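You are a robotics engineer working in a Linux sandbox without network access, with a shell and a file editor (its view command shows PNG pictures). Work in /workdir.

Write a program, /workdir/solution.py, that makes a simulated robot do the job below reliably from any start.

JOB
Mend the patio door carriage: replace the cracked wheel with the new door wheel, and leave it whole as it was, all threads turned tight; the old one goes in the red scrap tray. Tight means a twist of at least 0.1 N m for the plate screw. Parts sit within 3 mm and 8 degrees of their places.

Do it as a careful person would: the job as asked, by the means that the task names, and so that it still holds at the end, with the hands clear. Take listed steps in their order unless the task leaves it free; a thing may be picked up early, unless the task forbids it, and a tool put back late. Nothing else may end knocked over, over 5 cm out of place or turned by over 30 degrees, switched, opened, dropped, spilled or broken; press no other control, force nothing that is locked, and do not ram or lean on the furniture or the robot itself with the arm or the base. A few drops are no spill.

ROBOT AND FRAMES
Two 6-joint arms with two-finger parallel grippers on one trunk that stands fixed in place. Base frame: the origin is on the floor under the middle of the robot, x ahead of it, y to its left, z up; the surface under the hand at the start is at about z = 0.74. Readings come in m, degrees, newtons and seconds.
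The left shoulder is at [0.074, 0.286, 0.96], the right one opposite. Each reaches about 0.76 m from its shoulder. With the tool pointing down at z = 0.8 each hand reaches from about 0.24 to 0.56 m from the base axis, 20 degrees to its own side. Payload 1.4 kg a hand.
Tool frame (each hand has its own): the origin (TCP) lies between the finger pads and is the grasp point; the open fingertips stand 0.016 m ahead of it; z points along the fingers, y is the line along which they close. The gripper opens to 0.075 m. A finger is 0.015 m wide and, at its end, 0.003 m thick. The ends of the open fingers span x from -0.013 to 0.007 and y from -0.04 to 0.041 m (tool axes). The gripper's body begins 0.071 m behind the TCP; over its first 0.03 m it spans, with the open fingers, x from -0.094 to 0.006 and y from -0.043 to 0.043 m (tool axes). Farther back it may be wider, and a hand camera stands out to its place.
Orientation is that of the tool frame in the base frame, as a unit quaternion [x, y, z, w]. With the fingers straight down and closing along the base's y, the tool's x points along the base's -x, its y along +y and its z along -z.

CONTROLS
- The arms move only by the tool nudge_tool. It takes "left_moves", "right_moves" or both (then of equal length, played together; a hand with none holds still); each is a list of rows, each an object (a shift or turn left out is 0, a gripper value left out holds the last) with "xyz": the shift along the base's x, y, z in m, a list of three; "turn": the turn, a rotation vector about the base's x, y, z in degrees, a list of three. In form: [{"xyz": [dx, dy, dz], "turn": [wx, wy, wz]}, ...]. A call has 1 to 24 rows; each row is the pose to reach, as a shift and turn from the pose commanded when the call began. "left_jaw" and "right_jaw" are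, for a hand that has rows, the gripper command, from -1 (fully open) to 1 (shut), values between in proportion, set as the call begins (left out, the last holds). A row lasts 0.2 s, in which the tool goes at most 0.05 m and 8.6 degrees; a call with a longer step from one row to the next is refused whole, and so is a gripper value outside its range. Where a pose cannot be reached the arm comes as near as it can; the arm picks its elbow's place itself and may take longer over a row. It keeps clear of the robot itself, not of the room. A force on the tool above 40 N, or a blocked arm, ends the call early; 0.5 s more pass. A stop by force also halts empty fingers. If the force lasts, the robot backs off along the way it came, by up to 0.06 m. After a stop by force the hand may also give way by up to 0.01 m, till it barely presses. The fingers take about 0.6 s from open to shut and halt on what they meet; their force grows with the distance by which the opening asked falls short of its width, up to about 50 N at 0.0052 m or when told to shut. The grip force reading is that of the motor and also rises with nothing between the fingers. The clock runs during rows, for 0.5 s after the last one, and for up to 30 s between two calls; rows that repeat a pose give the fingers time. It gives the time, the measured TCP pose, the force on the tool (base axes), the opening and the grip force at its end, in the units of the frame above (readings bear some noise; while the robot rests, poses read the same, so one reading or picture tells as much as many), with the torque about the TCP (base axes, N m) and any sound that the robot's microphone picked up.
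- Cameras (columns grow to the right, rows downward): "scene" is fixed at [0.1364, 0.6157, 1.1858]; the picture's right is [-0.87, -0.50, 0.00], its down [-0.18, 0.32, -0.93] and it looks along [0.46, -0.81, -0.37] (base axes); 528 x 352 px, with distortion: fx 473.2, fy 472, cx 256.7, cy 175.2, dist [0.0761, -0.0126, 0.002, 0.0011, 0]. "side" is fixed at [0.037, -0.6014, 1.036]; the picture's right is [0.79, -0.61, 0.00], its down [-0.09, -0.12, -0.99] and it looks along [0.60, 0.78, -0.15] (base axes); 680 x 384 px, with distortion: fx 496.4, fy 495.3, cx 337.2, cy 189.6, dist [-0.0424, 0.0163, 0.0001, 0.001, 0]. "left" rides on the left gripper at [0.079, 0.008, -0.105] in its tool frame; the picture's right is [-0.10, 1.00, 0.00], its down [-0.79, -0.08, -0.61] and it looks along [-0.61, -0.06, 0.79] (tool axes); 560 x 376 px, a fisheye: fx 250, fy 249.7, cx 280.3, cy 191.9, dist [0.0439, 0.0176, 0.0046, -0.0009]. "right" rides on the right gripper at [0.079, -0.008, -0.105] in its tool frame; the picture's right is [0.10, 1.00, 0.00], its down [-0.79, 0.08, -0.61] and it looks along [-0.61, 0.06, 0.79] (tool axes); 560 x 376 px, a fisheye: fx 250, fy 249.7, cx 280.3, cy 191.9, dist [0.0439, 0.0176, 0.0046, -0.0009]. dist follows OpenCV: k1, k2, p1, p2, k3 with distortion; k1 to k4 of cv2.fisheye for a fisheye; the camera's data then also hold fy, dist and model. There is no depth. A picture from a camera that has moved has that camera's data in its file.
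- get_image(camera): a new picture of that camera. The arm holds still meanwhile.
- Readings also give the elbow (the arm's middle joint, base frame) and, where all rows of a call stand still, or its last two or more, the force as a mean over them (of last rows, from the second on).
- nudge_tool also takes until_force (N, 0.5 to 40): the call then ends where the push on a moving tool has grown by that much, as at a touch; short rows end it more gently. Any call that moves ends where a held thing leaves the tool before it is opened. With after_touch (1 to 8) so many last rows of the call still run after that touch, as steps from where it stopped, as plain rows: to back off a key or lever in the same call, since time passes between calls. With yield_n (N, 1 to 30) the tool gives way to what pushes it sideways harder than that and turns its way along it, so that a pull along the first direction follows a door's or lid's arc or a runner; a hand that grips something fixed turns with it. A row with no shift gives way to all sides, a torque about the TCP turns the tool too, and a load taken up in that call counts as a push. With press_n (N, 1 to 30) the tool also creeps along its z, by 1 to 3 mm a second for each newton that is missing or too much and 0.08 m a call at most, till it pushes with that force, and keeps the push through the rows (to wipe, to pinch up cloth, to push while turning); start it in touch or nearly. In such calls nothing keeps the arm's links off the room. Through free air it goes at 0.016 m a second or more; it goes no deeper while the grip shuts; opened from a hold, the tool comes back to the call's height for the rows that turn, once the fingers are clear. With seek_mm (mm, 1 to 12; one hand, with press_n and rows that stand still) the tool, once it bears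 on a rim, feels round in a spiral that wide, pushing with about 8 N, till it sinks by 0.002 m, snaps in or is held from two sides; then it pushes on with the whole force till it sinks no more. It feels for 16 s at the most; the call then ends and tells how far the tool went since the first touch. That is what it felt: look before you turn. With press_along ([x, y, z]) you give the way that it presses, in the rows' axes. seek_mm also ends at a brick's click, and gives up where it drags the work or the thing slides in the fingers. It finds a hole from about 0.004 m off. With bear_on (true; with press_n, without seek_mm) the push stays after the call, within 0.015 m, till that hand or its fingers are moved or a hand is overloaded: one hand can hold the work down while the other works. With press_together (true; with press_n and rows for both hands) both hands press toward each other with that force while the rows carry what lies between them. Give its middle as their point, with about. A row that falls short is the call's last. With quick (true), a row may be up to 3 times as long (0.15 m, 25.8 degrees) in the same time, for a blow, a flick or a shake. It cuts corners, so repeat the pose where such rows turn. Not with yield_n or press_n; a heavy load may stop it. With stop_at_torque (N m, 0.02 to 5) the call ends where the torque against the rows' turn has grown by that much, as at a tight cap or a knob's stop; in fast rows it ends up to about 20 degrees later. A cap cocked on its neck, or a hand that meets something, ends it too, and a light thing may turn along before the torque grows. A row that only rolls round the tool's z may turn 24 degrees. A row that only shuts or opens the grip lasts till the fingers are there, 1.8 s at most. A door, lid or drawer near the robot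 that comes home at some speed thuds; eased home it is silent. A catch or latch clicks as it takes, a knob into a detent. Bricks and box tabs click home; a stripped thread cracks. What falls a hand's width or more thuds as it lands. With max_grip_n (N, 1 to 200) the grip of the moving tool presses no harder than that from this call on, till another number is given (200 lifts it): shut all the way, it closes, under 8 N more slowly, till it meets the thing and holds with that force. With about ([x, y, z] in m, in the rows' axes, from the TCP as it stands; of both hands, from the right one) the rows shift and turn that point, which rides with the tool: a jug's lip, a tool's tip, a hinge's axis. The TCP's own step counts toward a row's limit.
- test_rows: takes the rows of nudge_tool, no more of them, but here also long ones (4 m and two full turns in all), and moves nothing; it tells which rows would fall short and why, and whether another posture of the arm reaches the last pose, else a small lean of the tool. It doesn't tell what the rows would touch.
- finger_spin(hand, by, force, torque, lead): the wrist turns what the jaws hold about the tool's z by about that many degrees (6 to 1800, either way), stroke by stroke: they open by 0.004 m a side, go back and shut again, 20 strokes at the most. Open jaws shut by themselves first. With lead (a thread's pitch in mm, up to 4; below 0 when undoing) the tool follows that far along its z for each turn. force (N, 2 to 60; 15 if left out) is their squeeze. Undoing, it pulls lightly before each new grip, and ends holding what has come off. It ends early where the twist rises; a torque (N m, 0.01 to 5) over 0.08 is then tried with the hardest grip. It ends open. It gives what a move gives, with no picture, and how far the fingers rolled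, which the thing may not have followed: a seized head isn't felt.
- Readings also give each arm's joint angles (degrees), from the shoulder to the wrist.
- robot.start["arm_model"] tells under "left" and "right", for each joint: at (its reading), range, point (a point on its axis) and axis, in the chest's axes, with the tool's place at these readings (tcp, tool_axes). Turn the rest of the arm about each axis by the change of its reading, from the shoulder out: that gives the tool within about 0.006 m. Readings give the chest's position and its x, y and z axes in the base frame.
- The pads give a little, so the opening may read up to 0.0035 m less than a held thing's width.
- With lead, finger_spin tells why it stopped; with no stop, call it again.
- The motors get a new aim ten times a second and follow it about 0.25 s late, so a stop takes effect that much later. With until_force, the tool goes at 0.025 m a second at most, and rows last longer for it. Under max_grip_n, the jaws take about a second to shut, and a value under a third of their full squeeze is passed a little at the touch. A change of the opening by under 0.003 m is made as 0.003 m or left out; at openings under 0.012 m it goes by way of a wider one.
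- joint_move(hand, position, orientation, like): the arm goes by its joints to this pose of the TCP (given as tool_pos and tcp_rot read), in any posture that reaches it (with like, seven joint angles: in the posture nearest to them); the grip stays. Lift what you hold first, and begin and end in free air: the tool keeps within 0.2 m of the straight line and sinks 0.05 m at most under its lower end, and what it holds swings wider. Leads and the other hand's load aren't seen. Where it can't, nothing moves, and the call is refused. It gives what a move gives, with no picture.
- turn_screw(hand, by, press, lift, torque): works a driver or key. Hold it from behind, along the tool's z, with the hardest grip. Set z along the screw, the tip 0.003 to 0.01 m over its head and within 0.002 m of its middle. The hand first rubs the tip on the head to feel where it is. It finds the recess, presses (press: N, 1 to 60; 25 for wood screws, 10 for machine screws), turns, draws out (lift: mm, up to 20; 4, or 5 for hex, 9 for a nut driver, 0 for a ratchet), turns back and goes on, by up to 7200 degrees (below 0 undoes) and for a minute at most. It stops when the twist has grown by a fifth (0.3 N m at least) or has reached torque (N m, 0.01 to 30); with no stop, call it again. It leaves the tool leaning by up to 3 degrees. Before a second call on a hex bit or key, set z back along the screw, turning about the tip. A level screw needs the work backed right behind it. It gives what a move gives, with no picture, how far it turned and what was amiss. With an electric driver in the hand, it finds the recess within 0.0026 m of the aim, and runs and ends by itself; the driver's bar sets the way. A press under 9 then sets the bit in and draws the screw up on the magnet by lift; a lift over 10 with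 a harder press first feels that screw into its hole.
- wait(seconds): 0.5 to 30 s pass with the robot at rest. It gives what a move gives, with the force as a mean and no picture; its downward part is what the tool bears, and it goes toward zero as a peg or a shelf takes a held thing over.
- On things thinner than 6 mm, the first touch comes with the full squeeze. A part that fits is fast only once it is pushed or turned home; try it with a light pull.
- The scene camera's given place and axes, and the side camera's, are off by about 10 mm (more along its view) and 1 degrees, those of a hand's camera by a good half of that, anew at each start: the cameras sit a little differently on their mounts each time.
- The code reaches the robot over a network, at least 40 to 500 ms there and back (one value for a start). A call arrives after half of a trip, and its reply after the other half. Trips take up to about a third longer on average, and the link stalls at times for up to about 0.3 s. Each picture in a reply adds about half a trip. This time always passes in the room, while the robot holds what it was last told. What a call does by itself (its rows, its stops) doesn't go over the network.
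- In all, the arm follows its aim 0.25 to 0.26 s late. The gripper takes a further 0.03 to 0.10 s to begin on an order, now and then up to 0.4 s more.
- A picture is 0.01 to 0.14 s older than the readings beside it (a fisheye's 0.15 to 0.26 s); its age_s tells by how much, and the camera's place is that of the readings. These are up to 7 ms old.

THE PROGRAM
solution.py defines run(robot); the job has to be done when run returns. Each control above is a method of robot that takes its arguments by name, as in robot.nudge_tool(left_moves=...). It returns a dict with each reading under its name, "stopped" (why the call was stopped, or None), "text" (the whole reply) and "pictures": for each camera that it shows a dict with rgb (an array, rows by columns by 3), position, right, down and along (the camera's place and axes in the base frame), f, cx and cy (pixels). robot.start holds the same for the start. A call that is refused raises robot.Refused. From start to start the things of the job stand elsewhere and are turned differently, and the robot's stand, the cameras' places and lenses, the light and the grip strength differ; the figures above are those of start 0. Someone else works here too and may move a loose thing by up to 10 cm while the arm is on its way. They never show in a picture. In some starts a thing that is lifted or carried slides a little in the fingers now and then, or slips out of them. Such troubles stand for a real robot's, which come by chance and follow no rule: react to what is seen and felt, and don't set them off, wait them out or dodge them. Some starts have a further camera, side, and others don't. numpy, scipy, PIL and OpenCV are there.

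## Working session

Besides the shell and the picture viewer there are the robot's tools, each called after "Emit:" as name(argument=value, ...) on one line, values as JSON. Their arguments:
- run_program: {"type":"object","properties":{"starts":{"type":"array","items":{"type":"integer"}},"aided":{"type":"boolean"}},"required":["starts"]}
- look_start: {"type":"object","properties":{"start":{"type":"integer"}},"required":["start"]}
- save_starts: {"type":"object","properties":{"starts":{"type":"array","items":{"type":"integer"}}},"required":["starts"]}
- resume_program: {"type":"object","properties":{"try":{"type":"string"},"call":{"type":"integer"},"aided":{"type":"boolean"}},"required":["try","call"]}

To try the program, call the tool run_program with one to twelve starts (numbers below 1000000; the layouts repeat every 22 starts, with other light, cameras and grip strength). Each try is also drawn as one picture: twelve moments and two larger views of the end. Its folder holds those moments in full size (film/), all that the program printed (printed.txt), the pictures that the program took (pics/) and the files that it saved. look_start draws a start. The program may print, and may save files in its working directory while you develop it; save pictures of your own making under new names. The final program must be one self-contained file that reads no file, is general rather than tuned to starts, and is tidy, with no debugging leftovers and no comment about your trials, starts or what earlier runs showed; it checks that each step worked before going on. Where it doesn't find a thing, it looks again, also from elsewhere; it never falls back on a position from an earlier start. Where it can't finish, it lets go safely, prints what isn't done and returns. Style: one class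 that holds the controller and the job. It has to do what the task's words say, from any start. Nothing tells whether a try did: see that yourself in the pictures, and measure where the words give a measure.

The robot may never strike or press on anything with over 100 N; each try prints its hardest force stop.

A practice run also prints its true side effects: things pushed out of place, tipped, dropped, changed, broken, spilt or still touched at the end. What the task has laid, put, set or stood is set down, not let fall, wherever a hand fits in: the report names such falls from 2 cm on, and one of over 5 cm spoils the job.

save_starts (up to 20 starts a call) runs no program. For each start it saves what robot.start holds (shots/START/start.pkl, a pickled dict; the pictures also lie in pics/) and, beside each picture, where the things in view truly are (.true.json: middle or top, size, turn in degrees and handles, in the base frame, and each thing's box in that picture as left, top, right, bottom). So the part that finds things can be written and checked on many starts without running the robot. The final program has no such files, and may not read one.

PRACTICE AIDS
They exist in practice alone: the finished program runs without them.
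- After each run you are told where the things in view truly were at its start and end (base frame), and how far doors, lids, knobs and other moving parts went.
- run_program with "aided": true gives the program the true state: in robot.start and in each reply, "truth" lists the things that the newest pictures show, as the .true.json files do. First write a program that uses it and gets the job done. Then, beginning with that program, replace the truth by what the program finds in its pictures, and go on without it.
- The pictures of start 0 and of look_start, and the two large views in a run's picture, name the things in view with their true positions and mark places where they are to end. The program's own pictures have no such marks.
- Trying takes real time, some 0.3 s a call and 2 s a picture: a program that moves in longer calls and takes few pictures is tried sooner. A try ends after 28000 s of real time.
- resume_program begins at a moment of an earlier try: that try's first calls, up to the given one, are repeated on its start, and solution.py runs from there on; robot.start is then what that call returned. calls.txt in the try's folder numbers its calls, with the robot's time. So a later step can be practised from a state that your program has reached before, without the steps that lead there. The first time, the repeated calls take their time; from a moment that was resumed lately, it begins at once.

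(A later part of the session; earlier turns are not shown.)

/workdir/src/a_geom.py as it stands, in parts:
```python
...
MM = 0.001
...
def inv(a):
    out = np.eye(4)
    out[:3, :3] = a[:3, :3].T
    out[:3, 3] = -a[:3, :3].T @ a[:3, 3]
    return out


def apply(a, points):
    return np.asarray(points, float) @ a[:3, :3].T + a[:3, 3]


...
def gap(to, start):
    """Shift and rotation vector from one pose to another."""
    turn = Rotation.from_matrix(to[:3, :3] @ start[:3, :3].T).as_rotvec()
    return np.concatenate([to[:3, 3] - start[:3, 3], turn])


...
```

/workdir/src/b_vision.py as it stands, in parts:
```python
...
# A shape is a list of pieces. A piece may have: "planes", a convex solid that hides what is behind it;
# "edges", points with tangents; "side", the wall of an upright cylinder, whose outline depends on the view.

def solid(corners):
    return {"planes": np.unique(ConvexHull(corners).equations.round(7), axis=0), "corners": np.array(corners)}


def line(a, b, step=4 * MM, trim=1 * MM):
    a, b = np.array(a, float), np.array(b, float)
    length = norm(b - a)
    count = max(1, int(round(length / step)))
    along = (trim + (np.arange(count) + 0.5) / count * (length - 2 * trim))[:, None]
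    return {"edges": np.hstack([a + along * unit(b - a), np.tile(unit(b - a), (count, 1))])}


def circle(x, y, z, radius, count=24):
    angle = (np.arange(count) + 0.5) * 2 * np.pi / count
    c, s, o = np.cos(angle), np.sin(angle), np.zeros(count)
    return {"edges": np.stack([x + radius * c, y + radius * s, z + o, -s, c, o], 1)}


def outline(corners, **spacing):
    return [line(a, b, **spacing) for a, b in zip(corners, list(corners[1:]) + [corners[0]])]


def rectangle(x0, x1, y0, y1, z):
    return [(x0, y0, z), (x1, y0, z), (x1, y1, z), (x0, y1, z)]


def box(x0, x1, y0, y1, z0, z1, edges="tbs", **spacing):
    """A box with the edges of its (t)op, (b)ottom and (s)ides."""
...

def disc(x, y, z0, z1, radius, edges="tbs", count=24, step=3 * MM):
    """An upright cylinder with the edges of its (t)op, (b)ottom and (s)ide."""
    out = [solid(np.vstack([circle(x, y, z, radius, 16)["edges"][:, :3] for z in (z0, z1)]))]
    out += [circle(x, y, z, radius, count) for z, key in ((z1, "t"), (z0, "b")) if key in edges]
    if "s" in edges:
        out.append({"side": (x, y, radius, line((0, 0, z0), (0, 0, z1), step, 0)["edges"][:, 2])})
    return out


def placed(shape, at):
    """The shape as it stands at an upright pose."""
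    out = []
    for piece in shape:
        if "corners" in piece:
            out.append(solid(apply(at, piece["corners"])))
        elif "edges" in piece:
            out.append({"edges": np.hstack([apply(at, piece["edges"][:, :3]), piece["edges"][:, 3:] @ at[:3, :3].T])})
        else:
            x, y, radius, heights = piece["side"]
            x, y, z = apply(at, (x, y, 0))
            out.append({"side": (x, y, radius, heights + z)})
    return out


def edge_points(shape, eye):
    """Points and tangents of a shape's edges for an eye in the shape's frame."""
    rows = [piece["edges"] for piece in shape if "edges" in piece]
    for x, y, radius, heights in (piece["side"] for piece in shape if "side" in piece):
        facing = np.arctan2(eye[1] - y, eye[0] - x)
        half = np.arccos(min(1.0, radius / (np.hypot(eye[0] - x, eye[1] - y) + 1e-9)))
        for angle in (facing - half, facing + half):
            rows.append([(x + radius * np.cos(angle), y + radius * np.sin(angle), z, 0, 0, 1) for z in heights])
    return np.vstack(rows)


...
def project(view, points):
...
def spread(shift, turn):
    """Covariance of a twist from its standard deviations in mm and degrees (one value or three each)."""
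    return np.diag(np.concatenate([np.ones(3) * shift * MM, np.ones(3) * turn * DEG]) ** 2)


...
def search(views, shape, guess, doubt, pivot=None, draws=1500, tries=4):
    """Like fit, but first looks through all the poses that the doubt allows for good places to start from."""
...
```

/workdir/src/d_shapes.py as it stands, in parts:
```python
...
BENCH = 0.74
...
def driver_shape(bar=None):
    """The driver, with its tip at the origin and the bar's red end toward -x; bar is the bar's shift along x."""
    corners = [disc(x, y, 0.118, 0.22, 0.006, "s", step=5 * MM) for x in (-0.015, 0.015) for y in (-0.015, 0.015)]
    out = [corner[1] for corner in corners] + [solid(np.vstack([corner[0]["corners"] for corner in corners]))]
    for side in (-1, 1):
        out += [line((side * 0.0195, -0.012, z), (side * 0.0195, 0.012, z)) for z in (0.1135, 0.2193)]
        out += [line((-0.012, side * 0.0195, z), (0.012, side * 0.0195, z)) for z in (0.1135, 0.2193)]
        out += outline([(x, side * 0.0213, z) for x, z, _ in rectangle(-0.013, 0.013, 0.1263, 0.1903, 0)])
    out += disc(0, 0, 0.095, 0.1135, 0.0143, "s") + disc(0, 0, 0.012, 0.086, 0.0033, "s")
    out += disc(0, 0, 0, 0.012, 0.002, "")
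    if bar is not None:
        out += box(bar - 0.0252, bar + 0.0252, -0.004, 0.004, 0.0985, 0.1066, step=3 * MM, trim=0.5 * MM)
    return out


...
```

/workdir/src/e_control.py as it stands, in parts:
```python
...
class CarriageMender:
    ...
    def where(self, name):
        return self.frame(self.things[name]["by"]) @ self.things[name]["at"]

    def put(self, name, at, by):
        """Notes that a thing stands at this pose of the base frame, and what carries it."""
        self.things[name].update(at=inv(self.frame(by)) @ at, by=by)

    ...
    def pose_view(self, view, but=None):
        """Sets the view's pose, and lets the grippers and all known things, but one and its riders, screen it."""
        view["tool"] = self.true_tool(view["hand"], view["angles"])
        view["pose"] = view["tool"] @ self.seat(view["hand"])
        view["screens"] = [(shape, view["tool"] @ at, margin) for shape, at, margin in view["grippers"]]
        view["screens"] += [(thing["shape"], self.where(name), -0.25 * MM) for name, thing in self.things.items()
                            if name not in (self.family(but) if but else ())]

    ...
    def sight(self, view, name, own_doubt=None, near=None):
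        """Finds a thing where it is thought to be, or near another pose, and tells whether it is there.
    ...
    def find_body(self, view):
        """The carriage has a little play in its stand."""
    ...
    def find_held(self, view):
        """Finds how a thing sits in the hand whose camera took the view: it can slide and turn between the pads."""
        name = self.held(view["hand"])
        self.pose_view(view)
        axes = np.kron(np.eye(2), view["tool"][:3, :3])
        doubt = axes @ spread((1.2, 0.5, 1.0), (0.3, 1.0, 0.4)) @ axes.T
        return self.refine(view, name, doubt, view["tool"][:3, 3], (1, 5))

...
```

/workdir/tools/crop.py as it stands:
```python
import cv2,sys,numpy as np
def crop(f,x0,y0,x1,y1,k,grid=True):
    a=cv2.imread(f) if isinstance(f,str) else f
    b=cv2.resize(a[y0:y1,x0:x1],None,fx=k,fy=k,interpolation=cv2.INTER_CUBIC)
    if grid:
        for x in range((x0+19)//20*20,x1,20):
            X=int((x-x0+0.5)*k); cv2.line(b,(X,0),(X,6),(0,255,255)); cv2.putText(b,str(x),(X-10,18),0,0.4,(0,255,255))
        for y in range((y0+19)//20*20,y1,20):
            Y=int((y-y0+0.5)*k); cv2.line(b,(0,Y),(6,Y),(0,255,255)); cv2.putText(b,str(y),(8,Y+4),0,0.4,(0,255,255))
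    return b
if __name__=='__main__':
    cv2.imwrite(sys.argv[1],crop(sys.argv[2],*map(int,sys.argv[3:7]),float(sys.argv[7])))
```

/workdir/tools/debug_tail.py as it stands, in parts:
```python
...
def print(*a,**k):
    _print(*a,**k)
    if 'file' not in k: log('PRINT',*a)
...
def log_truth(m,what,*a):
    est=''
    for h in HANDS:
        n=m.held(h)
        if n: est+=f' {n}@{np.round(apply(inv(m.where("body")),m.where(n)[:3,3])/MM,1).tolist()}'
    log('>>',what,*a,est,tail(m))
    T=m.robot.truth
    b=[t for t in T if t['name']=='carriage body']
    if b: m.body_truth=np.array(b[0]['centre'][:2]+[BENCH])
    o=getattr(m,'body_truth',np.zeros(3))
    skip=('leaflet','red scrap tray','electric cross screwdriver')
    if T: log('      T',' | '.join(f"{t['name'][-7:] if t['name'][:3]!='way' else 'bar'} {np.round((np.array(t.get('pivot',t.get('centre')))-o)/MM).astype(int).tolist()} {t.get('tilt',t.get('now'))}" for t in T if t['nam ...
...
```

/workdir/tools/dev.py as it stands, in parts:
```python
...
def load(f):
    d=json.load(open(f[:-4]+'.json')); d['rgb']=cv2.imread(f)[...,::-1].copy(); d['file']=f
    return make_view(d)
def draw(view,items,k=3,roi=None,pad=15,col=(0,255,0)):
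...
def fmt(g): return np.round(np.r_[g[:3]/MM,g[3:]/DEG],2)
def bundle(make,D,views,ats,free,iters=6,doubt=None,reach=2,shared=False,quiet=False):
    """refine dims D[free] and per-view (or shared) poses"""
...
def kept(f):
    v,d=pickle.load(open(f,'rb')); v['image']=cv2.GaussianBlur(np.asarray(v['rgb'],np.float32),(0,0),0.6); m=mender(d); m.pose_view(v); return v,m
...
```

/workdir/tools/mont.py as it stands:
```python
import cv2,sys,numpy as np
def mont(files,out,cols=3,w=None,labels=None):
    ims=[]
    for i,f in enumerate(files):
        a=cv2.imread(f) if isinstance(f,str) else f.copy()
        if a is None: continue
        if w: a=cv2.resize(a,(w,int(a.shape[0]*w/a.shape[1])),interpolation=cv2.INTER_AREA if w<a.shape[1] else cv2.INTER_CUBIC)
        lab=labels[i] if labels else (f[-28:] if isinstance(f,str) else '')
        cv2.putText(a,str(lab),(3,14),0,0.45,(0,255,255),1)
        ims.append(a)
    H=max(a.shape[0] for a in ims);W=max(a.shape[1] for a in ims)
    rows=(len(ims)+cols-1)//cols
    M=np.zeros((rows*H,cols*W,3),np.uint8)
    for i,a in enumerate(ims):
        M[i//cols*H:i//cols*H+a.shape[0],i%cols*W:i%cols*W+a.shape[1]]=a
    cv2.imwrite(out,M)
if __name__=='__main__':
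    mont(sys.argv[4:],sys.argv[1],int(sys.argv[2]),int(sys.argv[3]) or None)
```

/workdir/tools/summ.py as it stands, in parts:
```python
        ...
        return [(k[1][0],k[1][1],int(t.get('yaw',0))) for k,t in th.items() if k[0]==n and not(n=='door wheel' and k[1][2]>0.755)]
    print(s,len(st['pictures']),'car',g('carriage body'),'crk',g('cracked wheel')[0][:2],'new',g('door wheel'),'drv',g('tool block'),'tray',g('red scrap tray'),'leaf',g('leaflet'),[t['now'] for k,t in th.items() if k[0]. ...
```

View /workdir/view/e11_4.png

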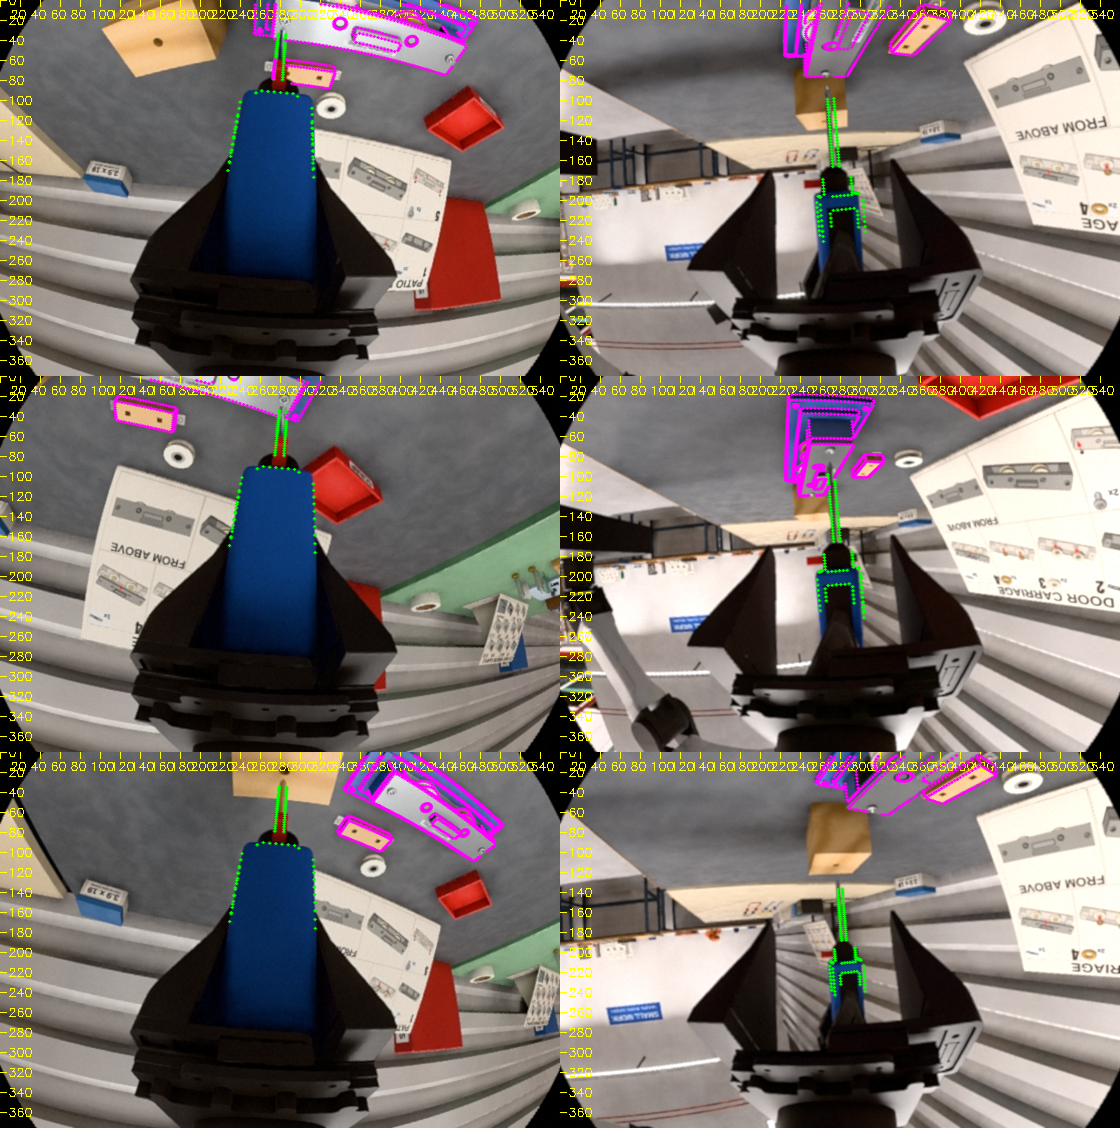

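```bash
cd /workdir; cat > /tmp/a.py <<'EOP'
exec(open('/workdir/tools/dev.py').read())
rows=[[],[]]
for s in (3,4,5,6,9,17):
    d=f'runs/027_start{s}'
    out=pickle.load(open(d+'/out.pkl','rb'))
    for j,i in enumerate((1,4)):
        tag,n,T=out[i]
        v,m=kept(f'{d}/v_{n}.pkl')
        u=project(v,apply(m.where('driver'),[(0,0,0.04)]))[0].astype(int)
        roi=(u[0]-22,max(u[1]-62,0),u[0]+22,max(u[1]-62,0)+150)
        rows[j].append(crop(np.ascontiguousarray(v['rgb'][...,::-1]),*roi,6))
cv2.imwrite('view/a.png',np.hstack(rows[0]))
cv2.imwrite('view/b.png',np.hstack(rows[1]))
EOP
python3 /tmp/a.py
```

```text
(no output)
```

View /workdir/view/a.png

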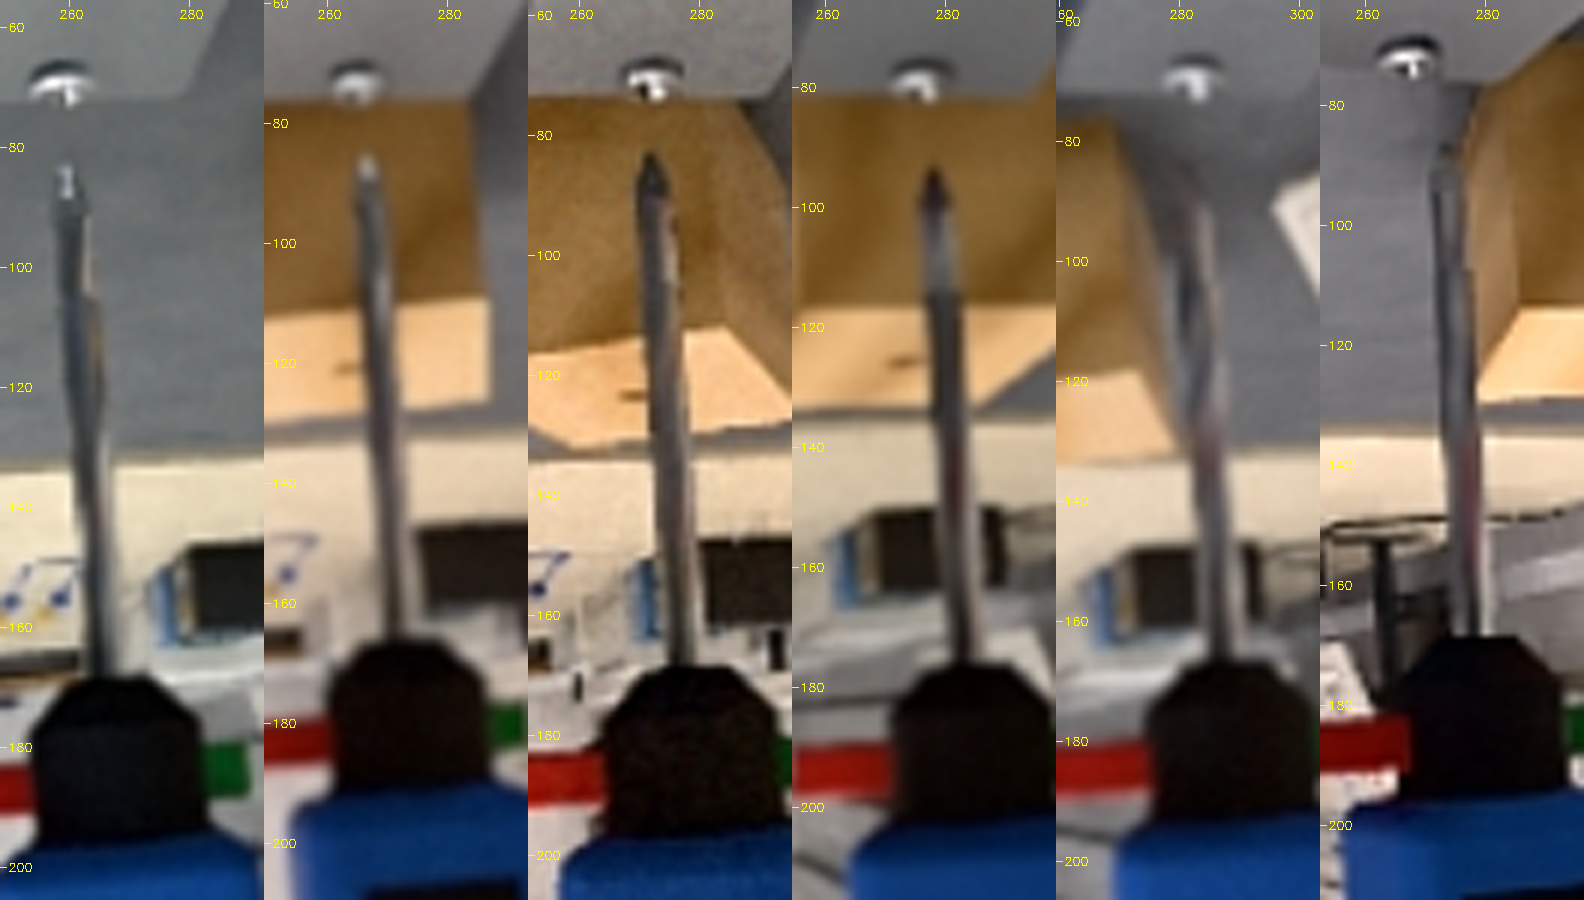

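View /workdir/view/b.png

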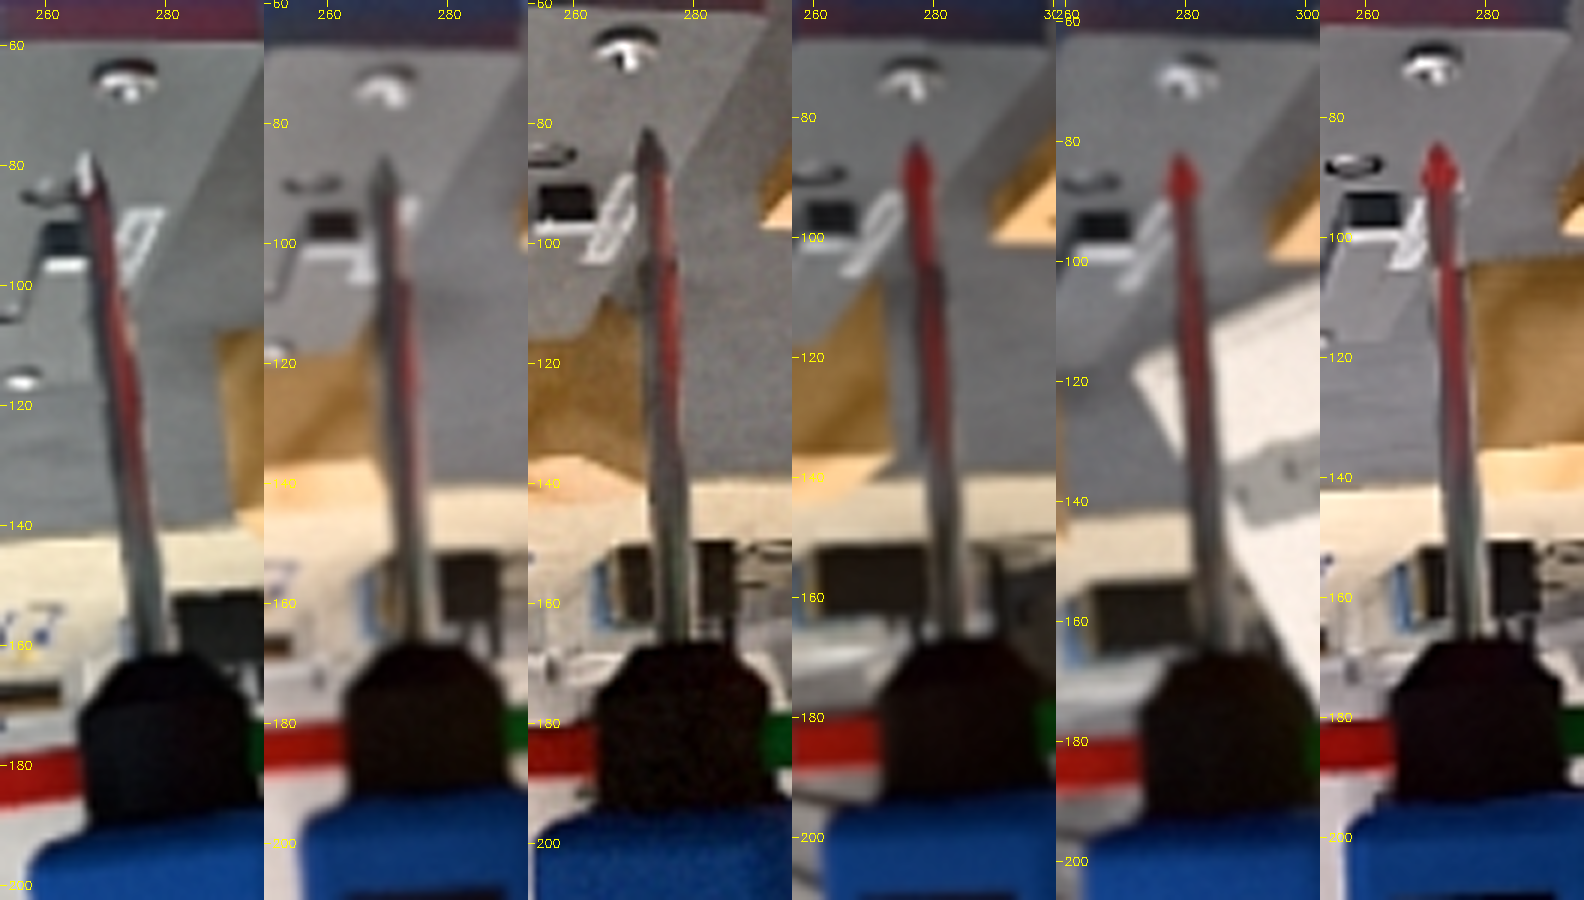

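```bash
cd /workdir; cat > /tmp/a.py <<'EOP'
exec(open('/workdir/tools/dev.py').read())
rows=[[],[]]
for s in (3,4,5,6,9,17):
    d=f'runs/027_start{s}'
    out=pickle.load(open(d+'/out.pkl','rb'))
    for j,i in enumerate((0,)):
        tag,n,T=out[i]
        v,m=kept(f'{d}/v_{n}.pkl')
        u=project(v,apply(m.where('driver'),[(0,0,0.1)]))[0].astype(int)
        roi=(u[0]-26,max(u[1]-85,0),u[0]+26,max(u[1]-85,0)+120)
        rows[j].append(crop(np.ascontiguousarray(v['rgb'][...,::-1]),*roi,5))
        print(s,fmt(gap(m.things['driver']['at'],np.eye(4))))
cv2.imwrite('view/a.png',np.hstack(rows[0]))
EOP
python3 /tmp/a.py
```

```text
3 [  95.74    0.22  132.      0.19 -142.05   -0.01]
4 [  71.43   -0.92  147.8    -0.04 -152.18    0.04]
5 [  77.31    0.1   145.49   -0.25 -149.84    0.05]
6 [  70.3     0.22  147.72    0.12 -152.12    0.16]
9 [  72.91    0.56  148.39    0.   -151.8     0.17]
17 [ 105.41   -0.18  126.39   -0.14 -138.     -0.13]
```

View /workdir/view/a.png

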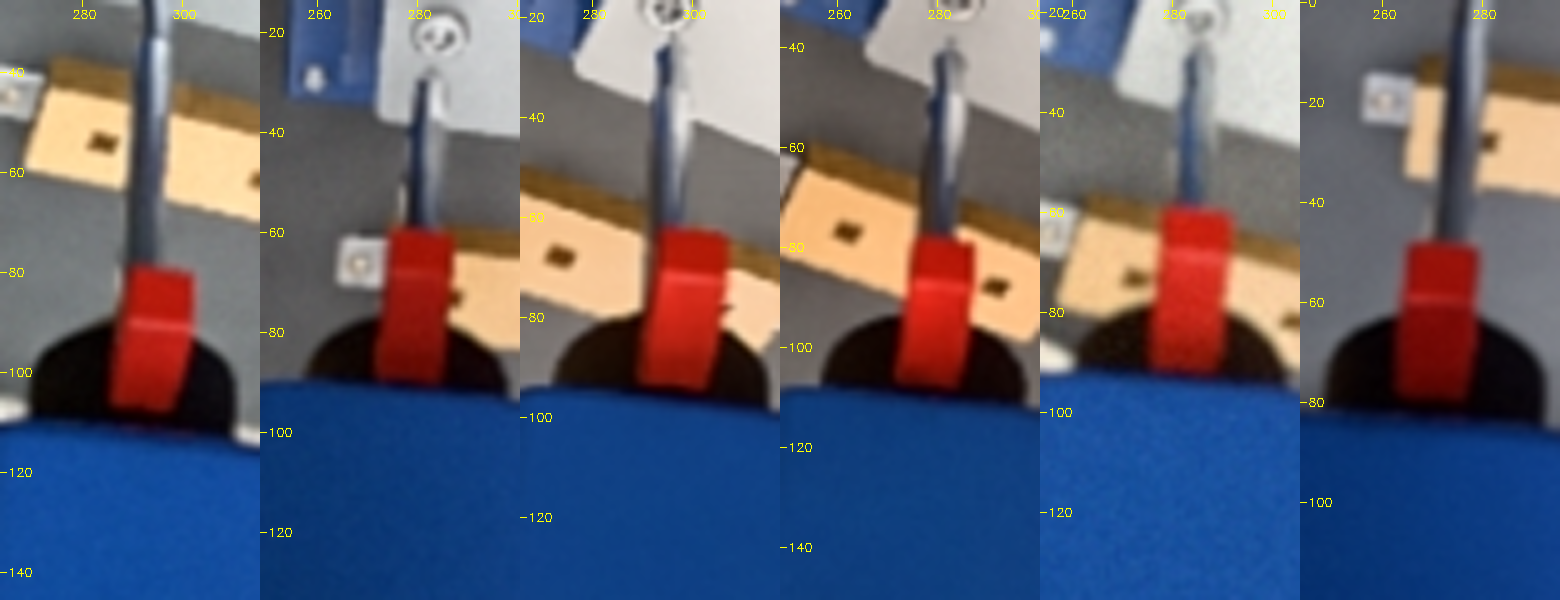

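```bash
cd /workdir; cp -r src /tmp/src_bak1; python3 - <<'EOP'
import re
p='src/b_vision.py'; s=open(p).read()
s=s.replace('''# "edges", points with tangents; "side", the wall of an upright cylinder, whose outline depends on the view.''',
'''# "edges", points with tangents; "side", the wall of an upright cylinder or cone, whose outline depends on the view.''')
a=s.index('def disc('); b=s.index('def placed(')
s=s[:a]+'''def disc(x, y, z0, z1, radius, edges="tbs", count=24, step=3 * MM, foot=None):
    """An upright cylinder with the edges of its (t)op, (b)ottom and (s)ide; a cone if its foot has another radius."""
    ends = (radius if foot is None else foot, z0, "b"), (radius, z1, "t")
    out = [solid(np.vstack([circle(x, y, z, size, 16)["edges"][:, :3] for size, z, _ in ends]))]
    out += [circle(x, y, z, size, count) for size, z, key in ends if key in edges]
    if "s" in edges:
        out.append({"side": (x, y, line((ends[0][0], 0, z0), (radius, 0, z1), step, 0)["edges"])})
    return out


'''+s[b:]
s=s.replace('''            x, y, radius, heights = piece["side"]
            x, y, z = apply(at, (x, y, 0))
            out.append({"side": (x, y, radius, heights + z)})''','''            x, y, z = apply(at, (*piece["side"][:2], 0))
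            out.append({"side": (x, y, piece["side"][2] + (0, 0, z, 0, 0, 0))})''')
a=s.index('    for x, y, radius, heights in (piece["side"]'); b=s.index('    return np.vstack(rows)')
s=s[:a]+'''    for x, y, wall in (piece["side"] for piece in shape if "side" in piece):
        radius, _, z, outward, _, upward = wall.T
        cosine = (radius + outward / upward * (eye[2] - z)) / (np.hypot(eye[0] - x, eye[1] - y) + 1e-9)
        for side in (-1, 1):
            angle = np.arctan2(eye[1] - y, eye[0] - x) + side * np.arccos(cosine.clip(-1, 1))
            c, s = np.cos(angle), np.sin(angle)
            rows.append(np.stack([x + radius * c, y + radius * s, z, outward * c, outward * s, upward], 1)[abs(cosine) < 1])
'''+s[b:]
open(p,'w').write(s)
EOP
cat > /tmp/a.py <<'EOP'
exec(open('/workdir/tools/dev.py').read())
def make(D,bar=-0.005):
    corners = [disc(x, y, 0.118, 0.22, D['cr'], "s", step=5 * MM) for x in (-D['cx'], D['cx']) for y in (-D['cy'], D['cy'])]
    out = [corner[1] for corner in corners] + [solid(np.vstack([corner[0]["corners"] for corner in corners]))]
    for side in (-1, 1):
        out += [line((side * D['he'], -0.012, z), (side * D['he'], 0.012, z)) for z in (D['hb'], 0.2193)]
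        out += [line((-0.012, side * D['he'], z), (0.012, side * D['he'], z)) for z in (D['hb'], 0.2193)]
        out += outline([(x, side * 0.0213, z) for x, z, _ in rectangle(-0.013, 0.013, 0.1263, 0.1903, 0)])
    out += disc(0, 0, D['z2'], 0.1135, D['r2'], "bs",count=36,step=2.1*MM) + disc(0,0,D['z1'],D['z2'],D['r2'],"bs",count=16,step=2.1*MM,foot=D['r1'])
    out += disc(0, 0, D['z0'], D['z1'], D['rs'], "s",step=2.55*MM) + disc(0, 0, D['zt'], D['z0'], D['r0'], "s",step=1.5*MM,foot=D['rt'])
    out += box(bar - D['bl'], bar + D['bl'], -D['bw'], D['bw'], D['b0'], D['b1'], step=3 * MM, trim=0.5 * MM)
    return out
D=dict(cr=.006,cx=.015,cy=.015,he=.0195,hb=.1135,z2=.095,r2=.0143,z1=.087,r1=.008,z0=.007,rs=.003,zt=0.0,r0=.003,rt=.0006,bl=.0252,bw=.004,b0=.0985,b1=.1066)
if __name__=='__main__':
  views=[];ats=[]
  for s in (3,4,5,6,9,17):
    d=f'runs/027_start{s}'
    out=pickle.load(open(d+'/out.pkl','rb'))
    for i in (0,1,3,4):
        tag,n,T=out[i]
        v,m=kept(f'{d}/v_{n}.pkl'); m.pose_view(v,'driver')
        f=search([v],make(D),m.where('driver'),spread(3,1.5) if i in(1,4) else spread(1,1),m.where('driver')[:3,3]+(0,0,0.16))
        print(s,tag,round(f['share'],2),int(f['count']),fmt(gap(f['at'],m.where('driver'))))
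        views.append(v); ats.append(f['at'])
  free=['hb','z2','r2','z1','r1','rs','zt','r0','bl','bw','b0','b1','cx','cy']
  D,ats=bundle(make,D,views,ats,free,iters=5,doubt=spread(0.3,0.3),reach=1.5)
  ims=[draw(v,[(make(D),at)],k=4,pad=6) for v,at in list(zip(views,ats))[4:12]]
  H=max(i.shape[0] for i in ims)
  cv2.imwrite('view/a.png',np.hstack([np.pad(i,((0,H-i.shape[0]),(0,0),(0,0))) for i in ims[:5]]))
EOP
python3 /tmp/a.py
```

```text
3 R0 0.67 112 [-1.9  -0.98 -0.77 -0.25  0.51  0.1 ]
3 L0 0.64 141 [-9.69 -4.2   2.48 -1.01  2.79 -0.67]
3 R1 0.67 114 [-8.27 -4.97 -1.64 -1.56  2.58  0.09]
3 L1 0.69 157 [-3.65 -2.47  0.13 -0.63  1.51 -0.45]
4 R0 0.69 100 [-0.15  0.97 -0.21  0.02 -0.09  0.52]
4 L0 0.66 155 [-2.34 -2.91 -2.12  0.08 -0.2   0.81]
4 R1 0.67 93 [-2.28 -1.33 -0.31 -0.54  0.78  0.22]
4 L1 0.63 146 [-0.25 -1.27 -0.3   0.32 -0.57 -0.61]
5 R0 0.74 113 [ 0.15  0.79 -1.38  0.48 -0.62 -0.05]
5 L0 0.65 155 [ 0.39 -0.2   1.09  0.39 -0.77  0.04]
5 R1 0.68 104 [ 0.33  0.22 -1.14  0.28 -0.46 -0.03]
5 L1 0.61 148 [ 0.03  2.47 -3.31  1.1  -0.83 -0.33]
6 R0 0.81 118 [ 0.04  1.1  -2.13  0.42 -0.5  -0.21]
6 L0 0.65 142 [ 3.48  1.49  2.7   0.82 -0.99  0.07]
6 R1 0.77 114 [ 0.6   0.16 -1.36  0.14 -0.41 -0.1 ]
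6 L1 0.53 128 [ 1.21  1.68 -1.42  1.06 -0.66 -0.17]
9 R0 0.65 95 [-6.24 -0.74 -0.67 -0.04  1.89  0.52]
9 L0 0.52 119 [ 2.65 -3.86  0.62 -0.63 -1.35 -0.3 ]
9 R1 0.64 91 [-2.49 -0.4  -0.13 -0.16  0.92  0.51]
9 L1 0.59 142 [ 1.65  1.82  0.32  1.29 -1.42  0.76]
17 R0 0.74 112 [-0.42 -0.49 -0.6  -0.05  0.08  0.2 ]
17 L0 0.59 146 [ 0.37  0.03 -2.54  0.16 -0.47  0.1 ]
17 R1 0.78 117 [-1.11 -0.29 -0.14 -0.1   0.43  0.17]
17 L1 0.6 146 [-0.68  1.68 -1.79  0.55 -0.6  -0.1 ]
rms 0.269 hb=113.61(0.13) z2=94.44(0.14) r2=14.19(0.06) z1=86.62(0.13) r1=6.99(0.20) rs=2.91(0.04) zt=-0.88(0.64) r0=2.83(0.20) bl=25.43(0.11) bw=3.99(0.04) b0=98.35(0.10) b1=106.74(0.11) cx=14.82(0.08) cy=14.94(0.05)
```

View /workdir/view/a.png

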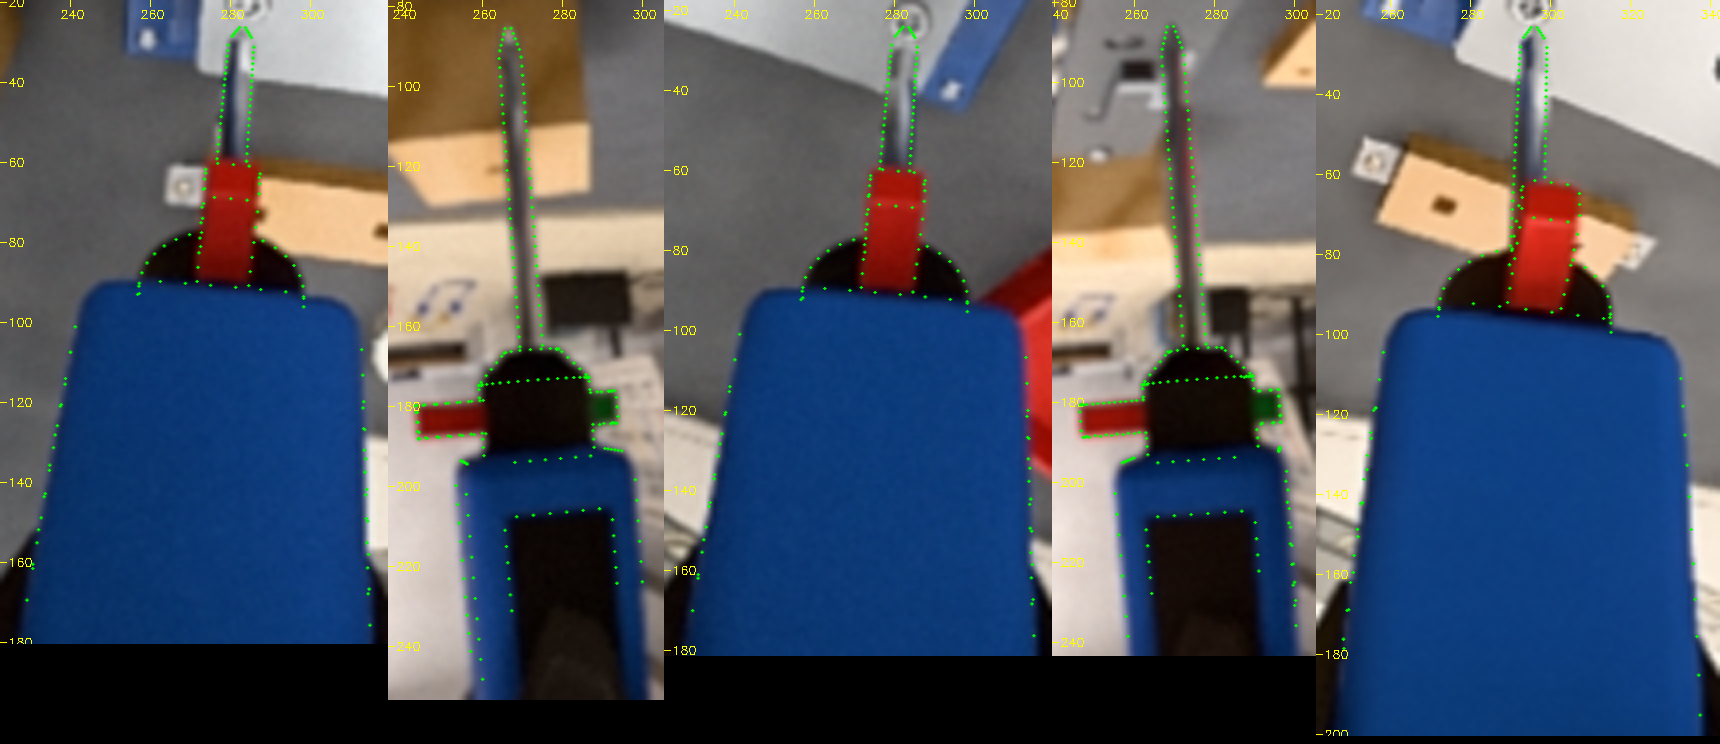

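```bash
cd /workdir; python3 - <<'EOP'
p='src/d_shapes.py'; s=open(p).read()
a=s.index('    out += disc(0, 0, 0.095, 0.1135'); b=s.index('    return out',a)
s=s[:a]+'''    out += disc(0, 0, 0.0944, 0.1135, 0.0142, "bs", 30) + disc(0, 0, 0.0866, 0.0944, 0.0142, "bs", 14, foot=0.007)
    out += disc(0, 0, 0.007, 0.0866, 0.003, "s") + disc(0, 0, 0, 0.007, 0.0029, "s", step=2 * MM, foot=0.0007)
    if bar is not None:
        out += box(bar - 0.0254, bar + 0.0254, -0.004, 0.004, 0.0984, 0.1067, step=3 * MM, trim=0.5 * MM)
'''+s[b:]
open(p,'w').write(s)
EOP
cat > /tmp/a.py <<'EOP'
exec(open('/workdir/tools/dev.py').read())
def log(*a): pass
sh=driver_shape(-0.005)
E={}
for s in (3,4,5,6,9,17):
    d=f'runs/027_start{s}'
    out=pickle.load(open(d+'/out.pkl','rb'))
    for i in (0,3):
        tag,n,T=out[i+1]
        tt={t['name']:t for t in T}
        tip=np.array(tt['electric cross screwdriver shaft']['pivot'])-(tt['carriage body']['centre'][:2]+[BENCH])
        vr,m=kept(f'{d}/v_{out[i+2][1]}.pkl'); vl,_=kept(f'{d}/v_{n}.pkl')
        m.things['driver']['shape']=sh
        ok=m.sight(vr,'stand'); m.find_body(vr)
        old=m.where('driver')
        def err(name,at):
            e=((inv(m.where('body'))@at)[:3,3]-tip)/MM; E.setdefault(name,[]).append(e); return f'{name} {np.round(e,1)}'
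        line_=[err('old',old)]
        m.find_held(vr); line_.append(err('R',m.where('driver')))
        m.put('driver',old,'right')
        m.pose_view(vr,'driver'); m.pose_view(vl,'driver')
        piv=vr['tool'][:3,3]; axes=np.kron(np.eye(2),vr['tool'][:3,:3])
        for nm,db in (('J',spread((2,1,2),(0.6,1.5,0.6))),('Jw',spread(3,2))):
            f=search([vr,vl],sh,old,axes@db@axes.T,piv); line_.append(err(nm,f['at'])+' %.2f'%f['share'])
        print(s,tag,ok,vl.get('sighted'),*line_)
for k,e in E.items(): print(k,np.mean(e,0).round(2),np.std(e,0).round(2))
EOP
python3 /tmp/a.py; grep -h "sight left" runs/027_*/log.txt
```

```text
3 L0 True None old [ 8.3  1.7 -0.5] R [ 3.9  0.5 -1.4] J [ 0.1 -0.3 -0.5] 0.68 Jw [ 0.  -0.4 -0.5] 0.68
3 L1 True None old [3.8 2.2 1.2] R [0.3 0.3 0.6] J [ 0.2  0.2 -0.2] 0.70 Jw [ 0.2  0.2 -0.2] 0.70
4 L0 True None old [-0.8  0.7  0.3] R [-1.   0.5  0. ] J [-1.   0.4 -0.9] 0.65 Jw [-1.   0.4 -0.9] 0.65
4 L1 True None old [-0.2  0.1  0.1] R [-2.5 -0.9  0. ] J [-0.3 -0.2 -0.6] 0.62 Jw [-0.3 -0.1 -0.6] 0.63
5 L0 True None old [-1.3  0.1  0.3] R [-0.1  0.4 -0.6] J [-0.3  0.3 -0.2] 0.69 Jw [-0.3  0.3 -0.2] 0.69
5 L1 True None old [-1.3 -0.3  0.4] R [ 0.3  0.5 -0.7] J [-0.2  0.4 -0.5] 0.62 Jw [-0.2  0.4 -0.5] 0.62
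6 L0 True None old [-1.4 -0.7  0.1] R [-0.4 -0.3 -1. ] J [-0.4 -0.3 -0.8] 0.71 Jw [-0.4 -0.3 -0.8] 0.71
6 L1 True None old [-0.5 -0.4  0.4] R [-0.3 -0.4 -0.4] J [-0.2 -0.3  0.1] 0.59 Jw [-0.1 -0.3  0.1] 0.59
9 L0 True None old [-1.3 -1.3 -0.6] R [-1.8 -0.6 -0.7] J [ 0.   0.  -0.5] 0.54 Jw [-0.1  0.1 -0.5] 0.54
9 L1 True None old [-1.1 -1.2 -1. ] R [-0.3 -0.2 -1.2] J [-0.5 -0.2 -0.8] 0.56 Jw [-0.5 -0.  -0.8] 0.57
17 L0 True None old [-0.5 -0.5  0.2] R [-1.2 -0.7  0.1] J [ 0.2 -0.7 -0.3] 0.65 Jw [ 0.2 -0.7 -0.3] 0.65
17 L1 False None old [-0.2 -0.3  1.5] R [-1.8 -0.9  1.4] J [-0.9 -0.7 -0.6] 0.59 Jw [-0.9 -0.8 -0.6] 0.59
old [0.29 0.   0.21] [2.77 1.01 0.67]
R [-0.41 -0.15 -0.32] [1.56 0.54 0.76]
J [-0.27 -0.12 -0.49] [0.38 0.37 0.28]
Jw [-0.28 -0.1  -0.49] [0.37 0.39 0.28]
sight left stand 0.79 644 [-22.7, -7.3, -25.0, 3.0, 1.8, -0.3] 2.0
sight left stand 0.79 636 [3.8, -6.6, 7.9, -0.5, -0.2, 0.6] 1.7
sight left stand 0.8 324 [-0.6, -0.9, -2.6, 0.1, 0.2, -0.0] 1.4
sight left stand 0.68 556 [0.3, -0.4, -0.7, 0.0, -0.4, -0.3] 1.3
sight left stand 0.84 323 [0.6, 0.3, -0.3, -0.1, 0.1, 0.2] 2.1
sight left stand 0.8 688 [2.3, -2.8, 0.8, -1.6, 1.6, -1.2] 1.3
sight left stand 0.77 586 [-4.3, -2.3, 1.4, -0.5, 0.5, -0.3] 0.7
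sight left stand 0.69 246 [-1.8, -2.1, 1.8, 0.0, 0.1, -0.0] 1.2
sight left stand 0.66 548 [-0.1, -0.4, 1.4, -0.3, -0.1, -0.2] 0.8
sight left stand 0.68 596 [18.7, -5.2, 25.1, -2.3, -1.7, 2.8] 1.1
sight left stand 0.71 565 [-2.6, -5.9, 5.0, -1.0, 0.0, 0.5] 1.5
sight left stand 0.65 259 [-2.1, -3.3, -1.7, -0.1, 0.4, -0.2] 2.5
sight left stand 0.63 525 [-0.1, -0.0, -0.2, -0.1, -0.4, -0.1] 1.3
sight left stand 0.71 210 [-1.9, -1.7, -0.8, -0.2, 0.2, -0.0] 3.7
sight left stand 0.82 709 [5.6, -16.6, 9.2, -3.0, 0.4, 0.9] 1.1
sight left stand 0.79 597 [1.1, 2.7, 2.6, 0.2, -0.4, 0.4] 0.6
sight left stand 0.72 264 [-1.2, -0.7, 2.1, -0.0, 0.2, -0.2] 1.7
sight left stand 0.67 554 [-2.9, 2.0, -2.3, 0.4, 0.2, -0.4] 2.5
sight left stand 0.74 644 [7.9, -27.9, 20.3, -1.7, -3.6, 0.3] 2.1
sight left stand 0.73 589 [8.8, 6.7, 8.9, 0.9, -2.9, 0.4] 3.8
sight left stand 0.65 273 [2.3, 0.4, 2.4, -0.2, -0.2, 0.1] 1.4
sight left stand 0.56 465 [-0.8, 2.8, -3.0, 0.4, -0.1, -0.3] 1.9
sight left stand 0.72 619 [4.2, 38.2, -22.8, 2.2, 3.5, 1.4] 2.5
sight left stand 0.69 548 [6.3, -4.2, 3.7, 0.0, -0.5, 0.0] 1.9
sight left stand 0.63 241 [0.8, -0.6, 0.7, -0.1, 0.1, -0.1] 0.3
sight left stand 0.54 455 [-0.0, 0.4, 0.5, -0.1, -0.2, -0.3] 1.1
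```

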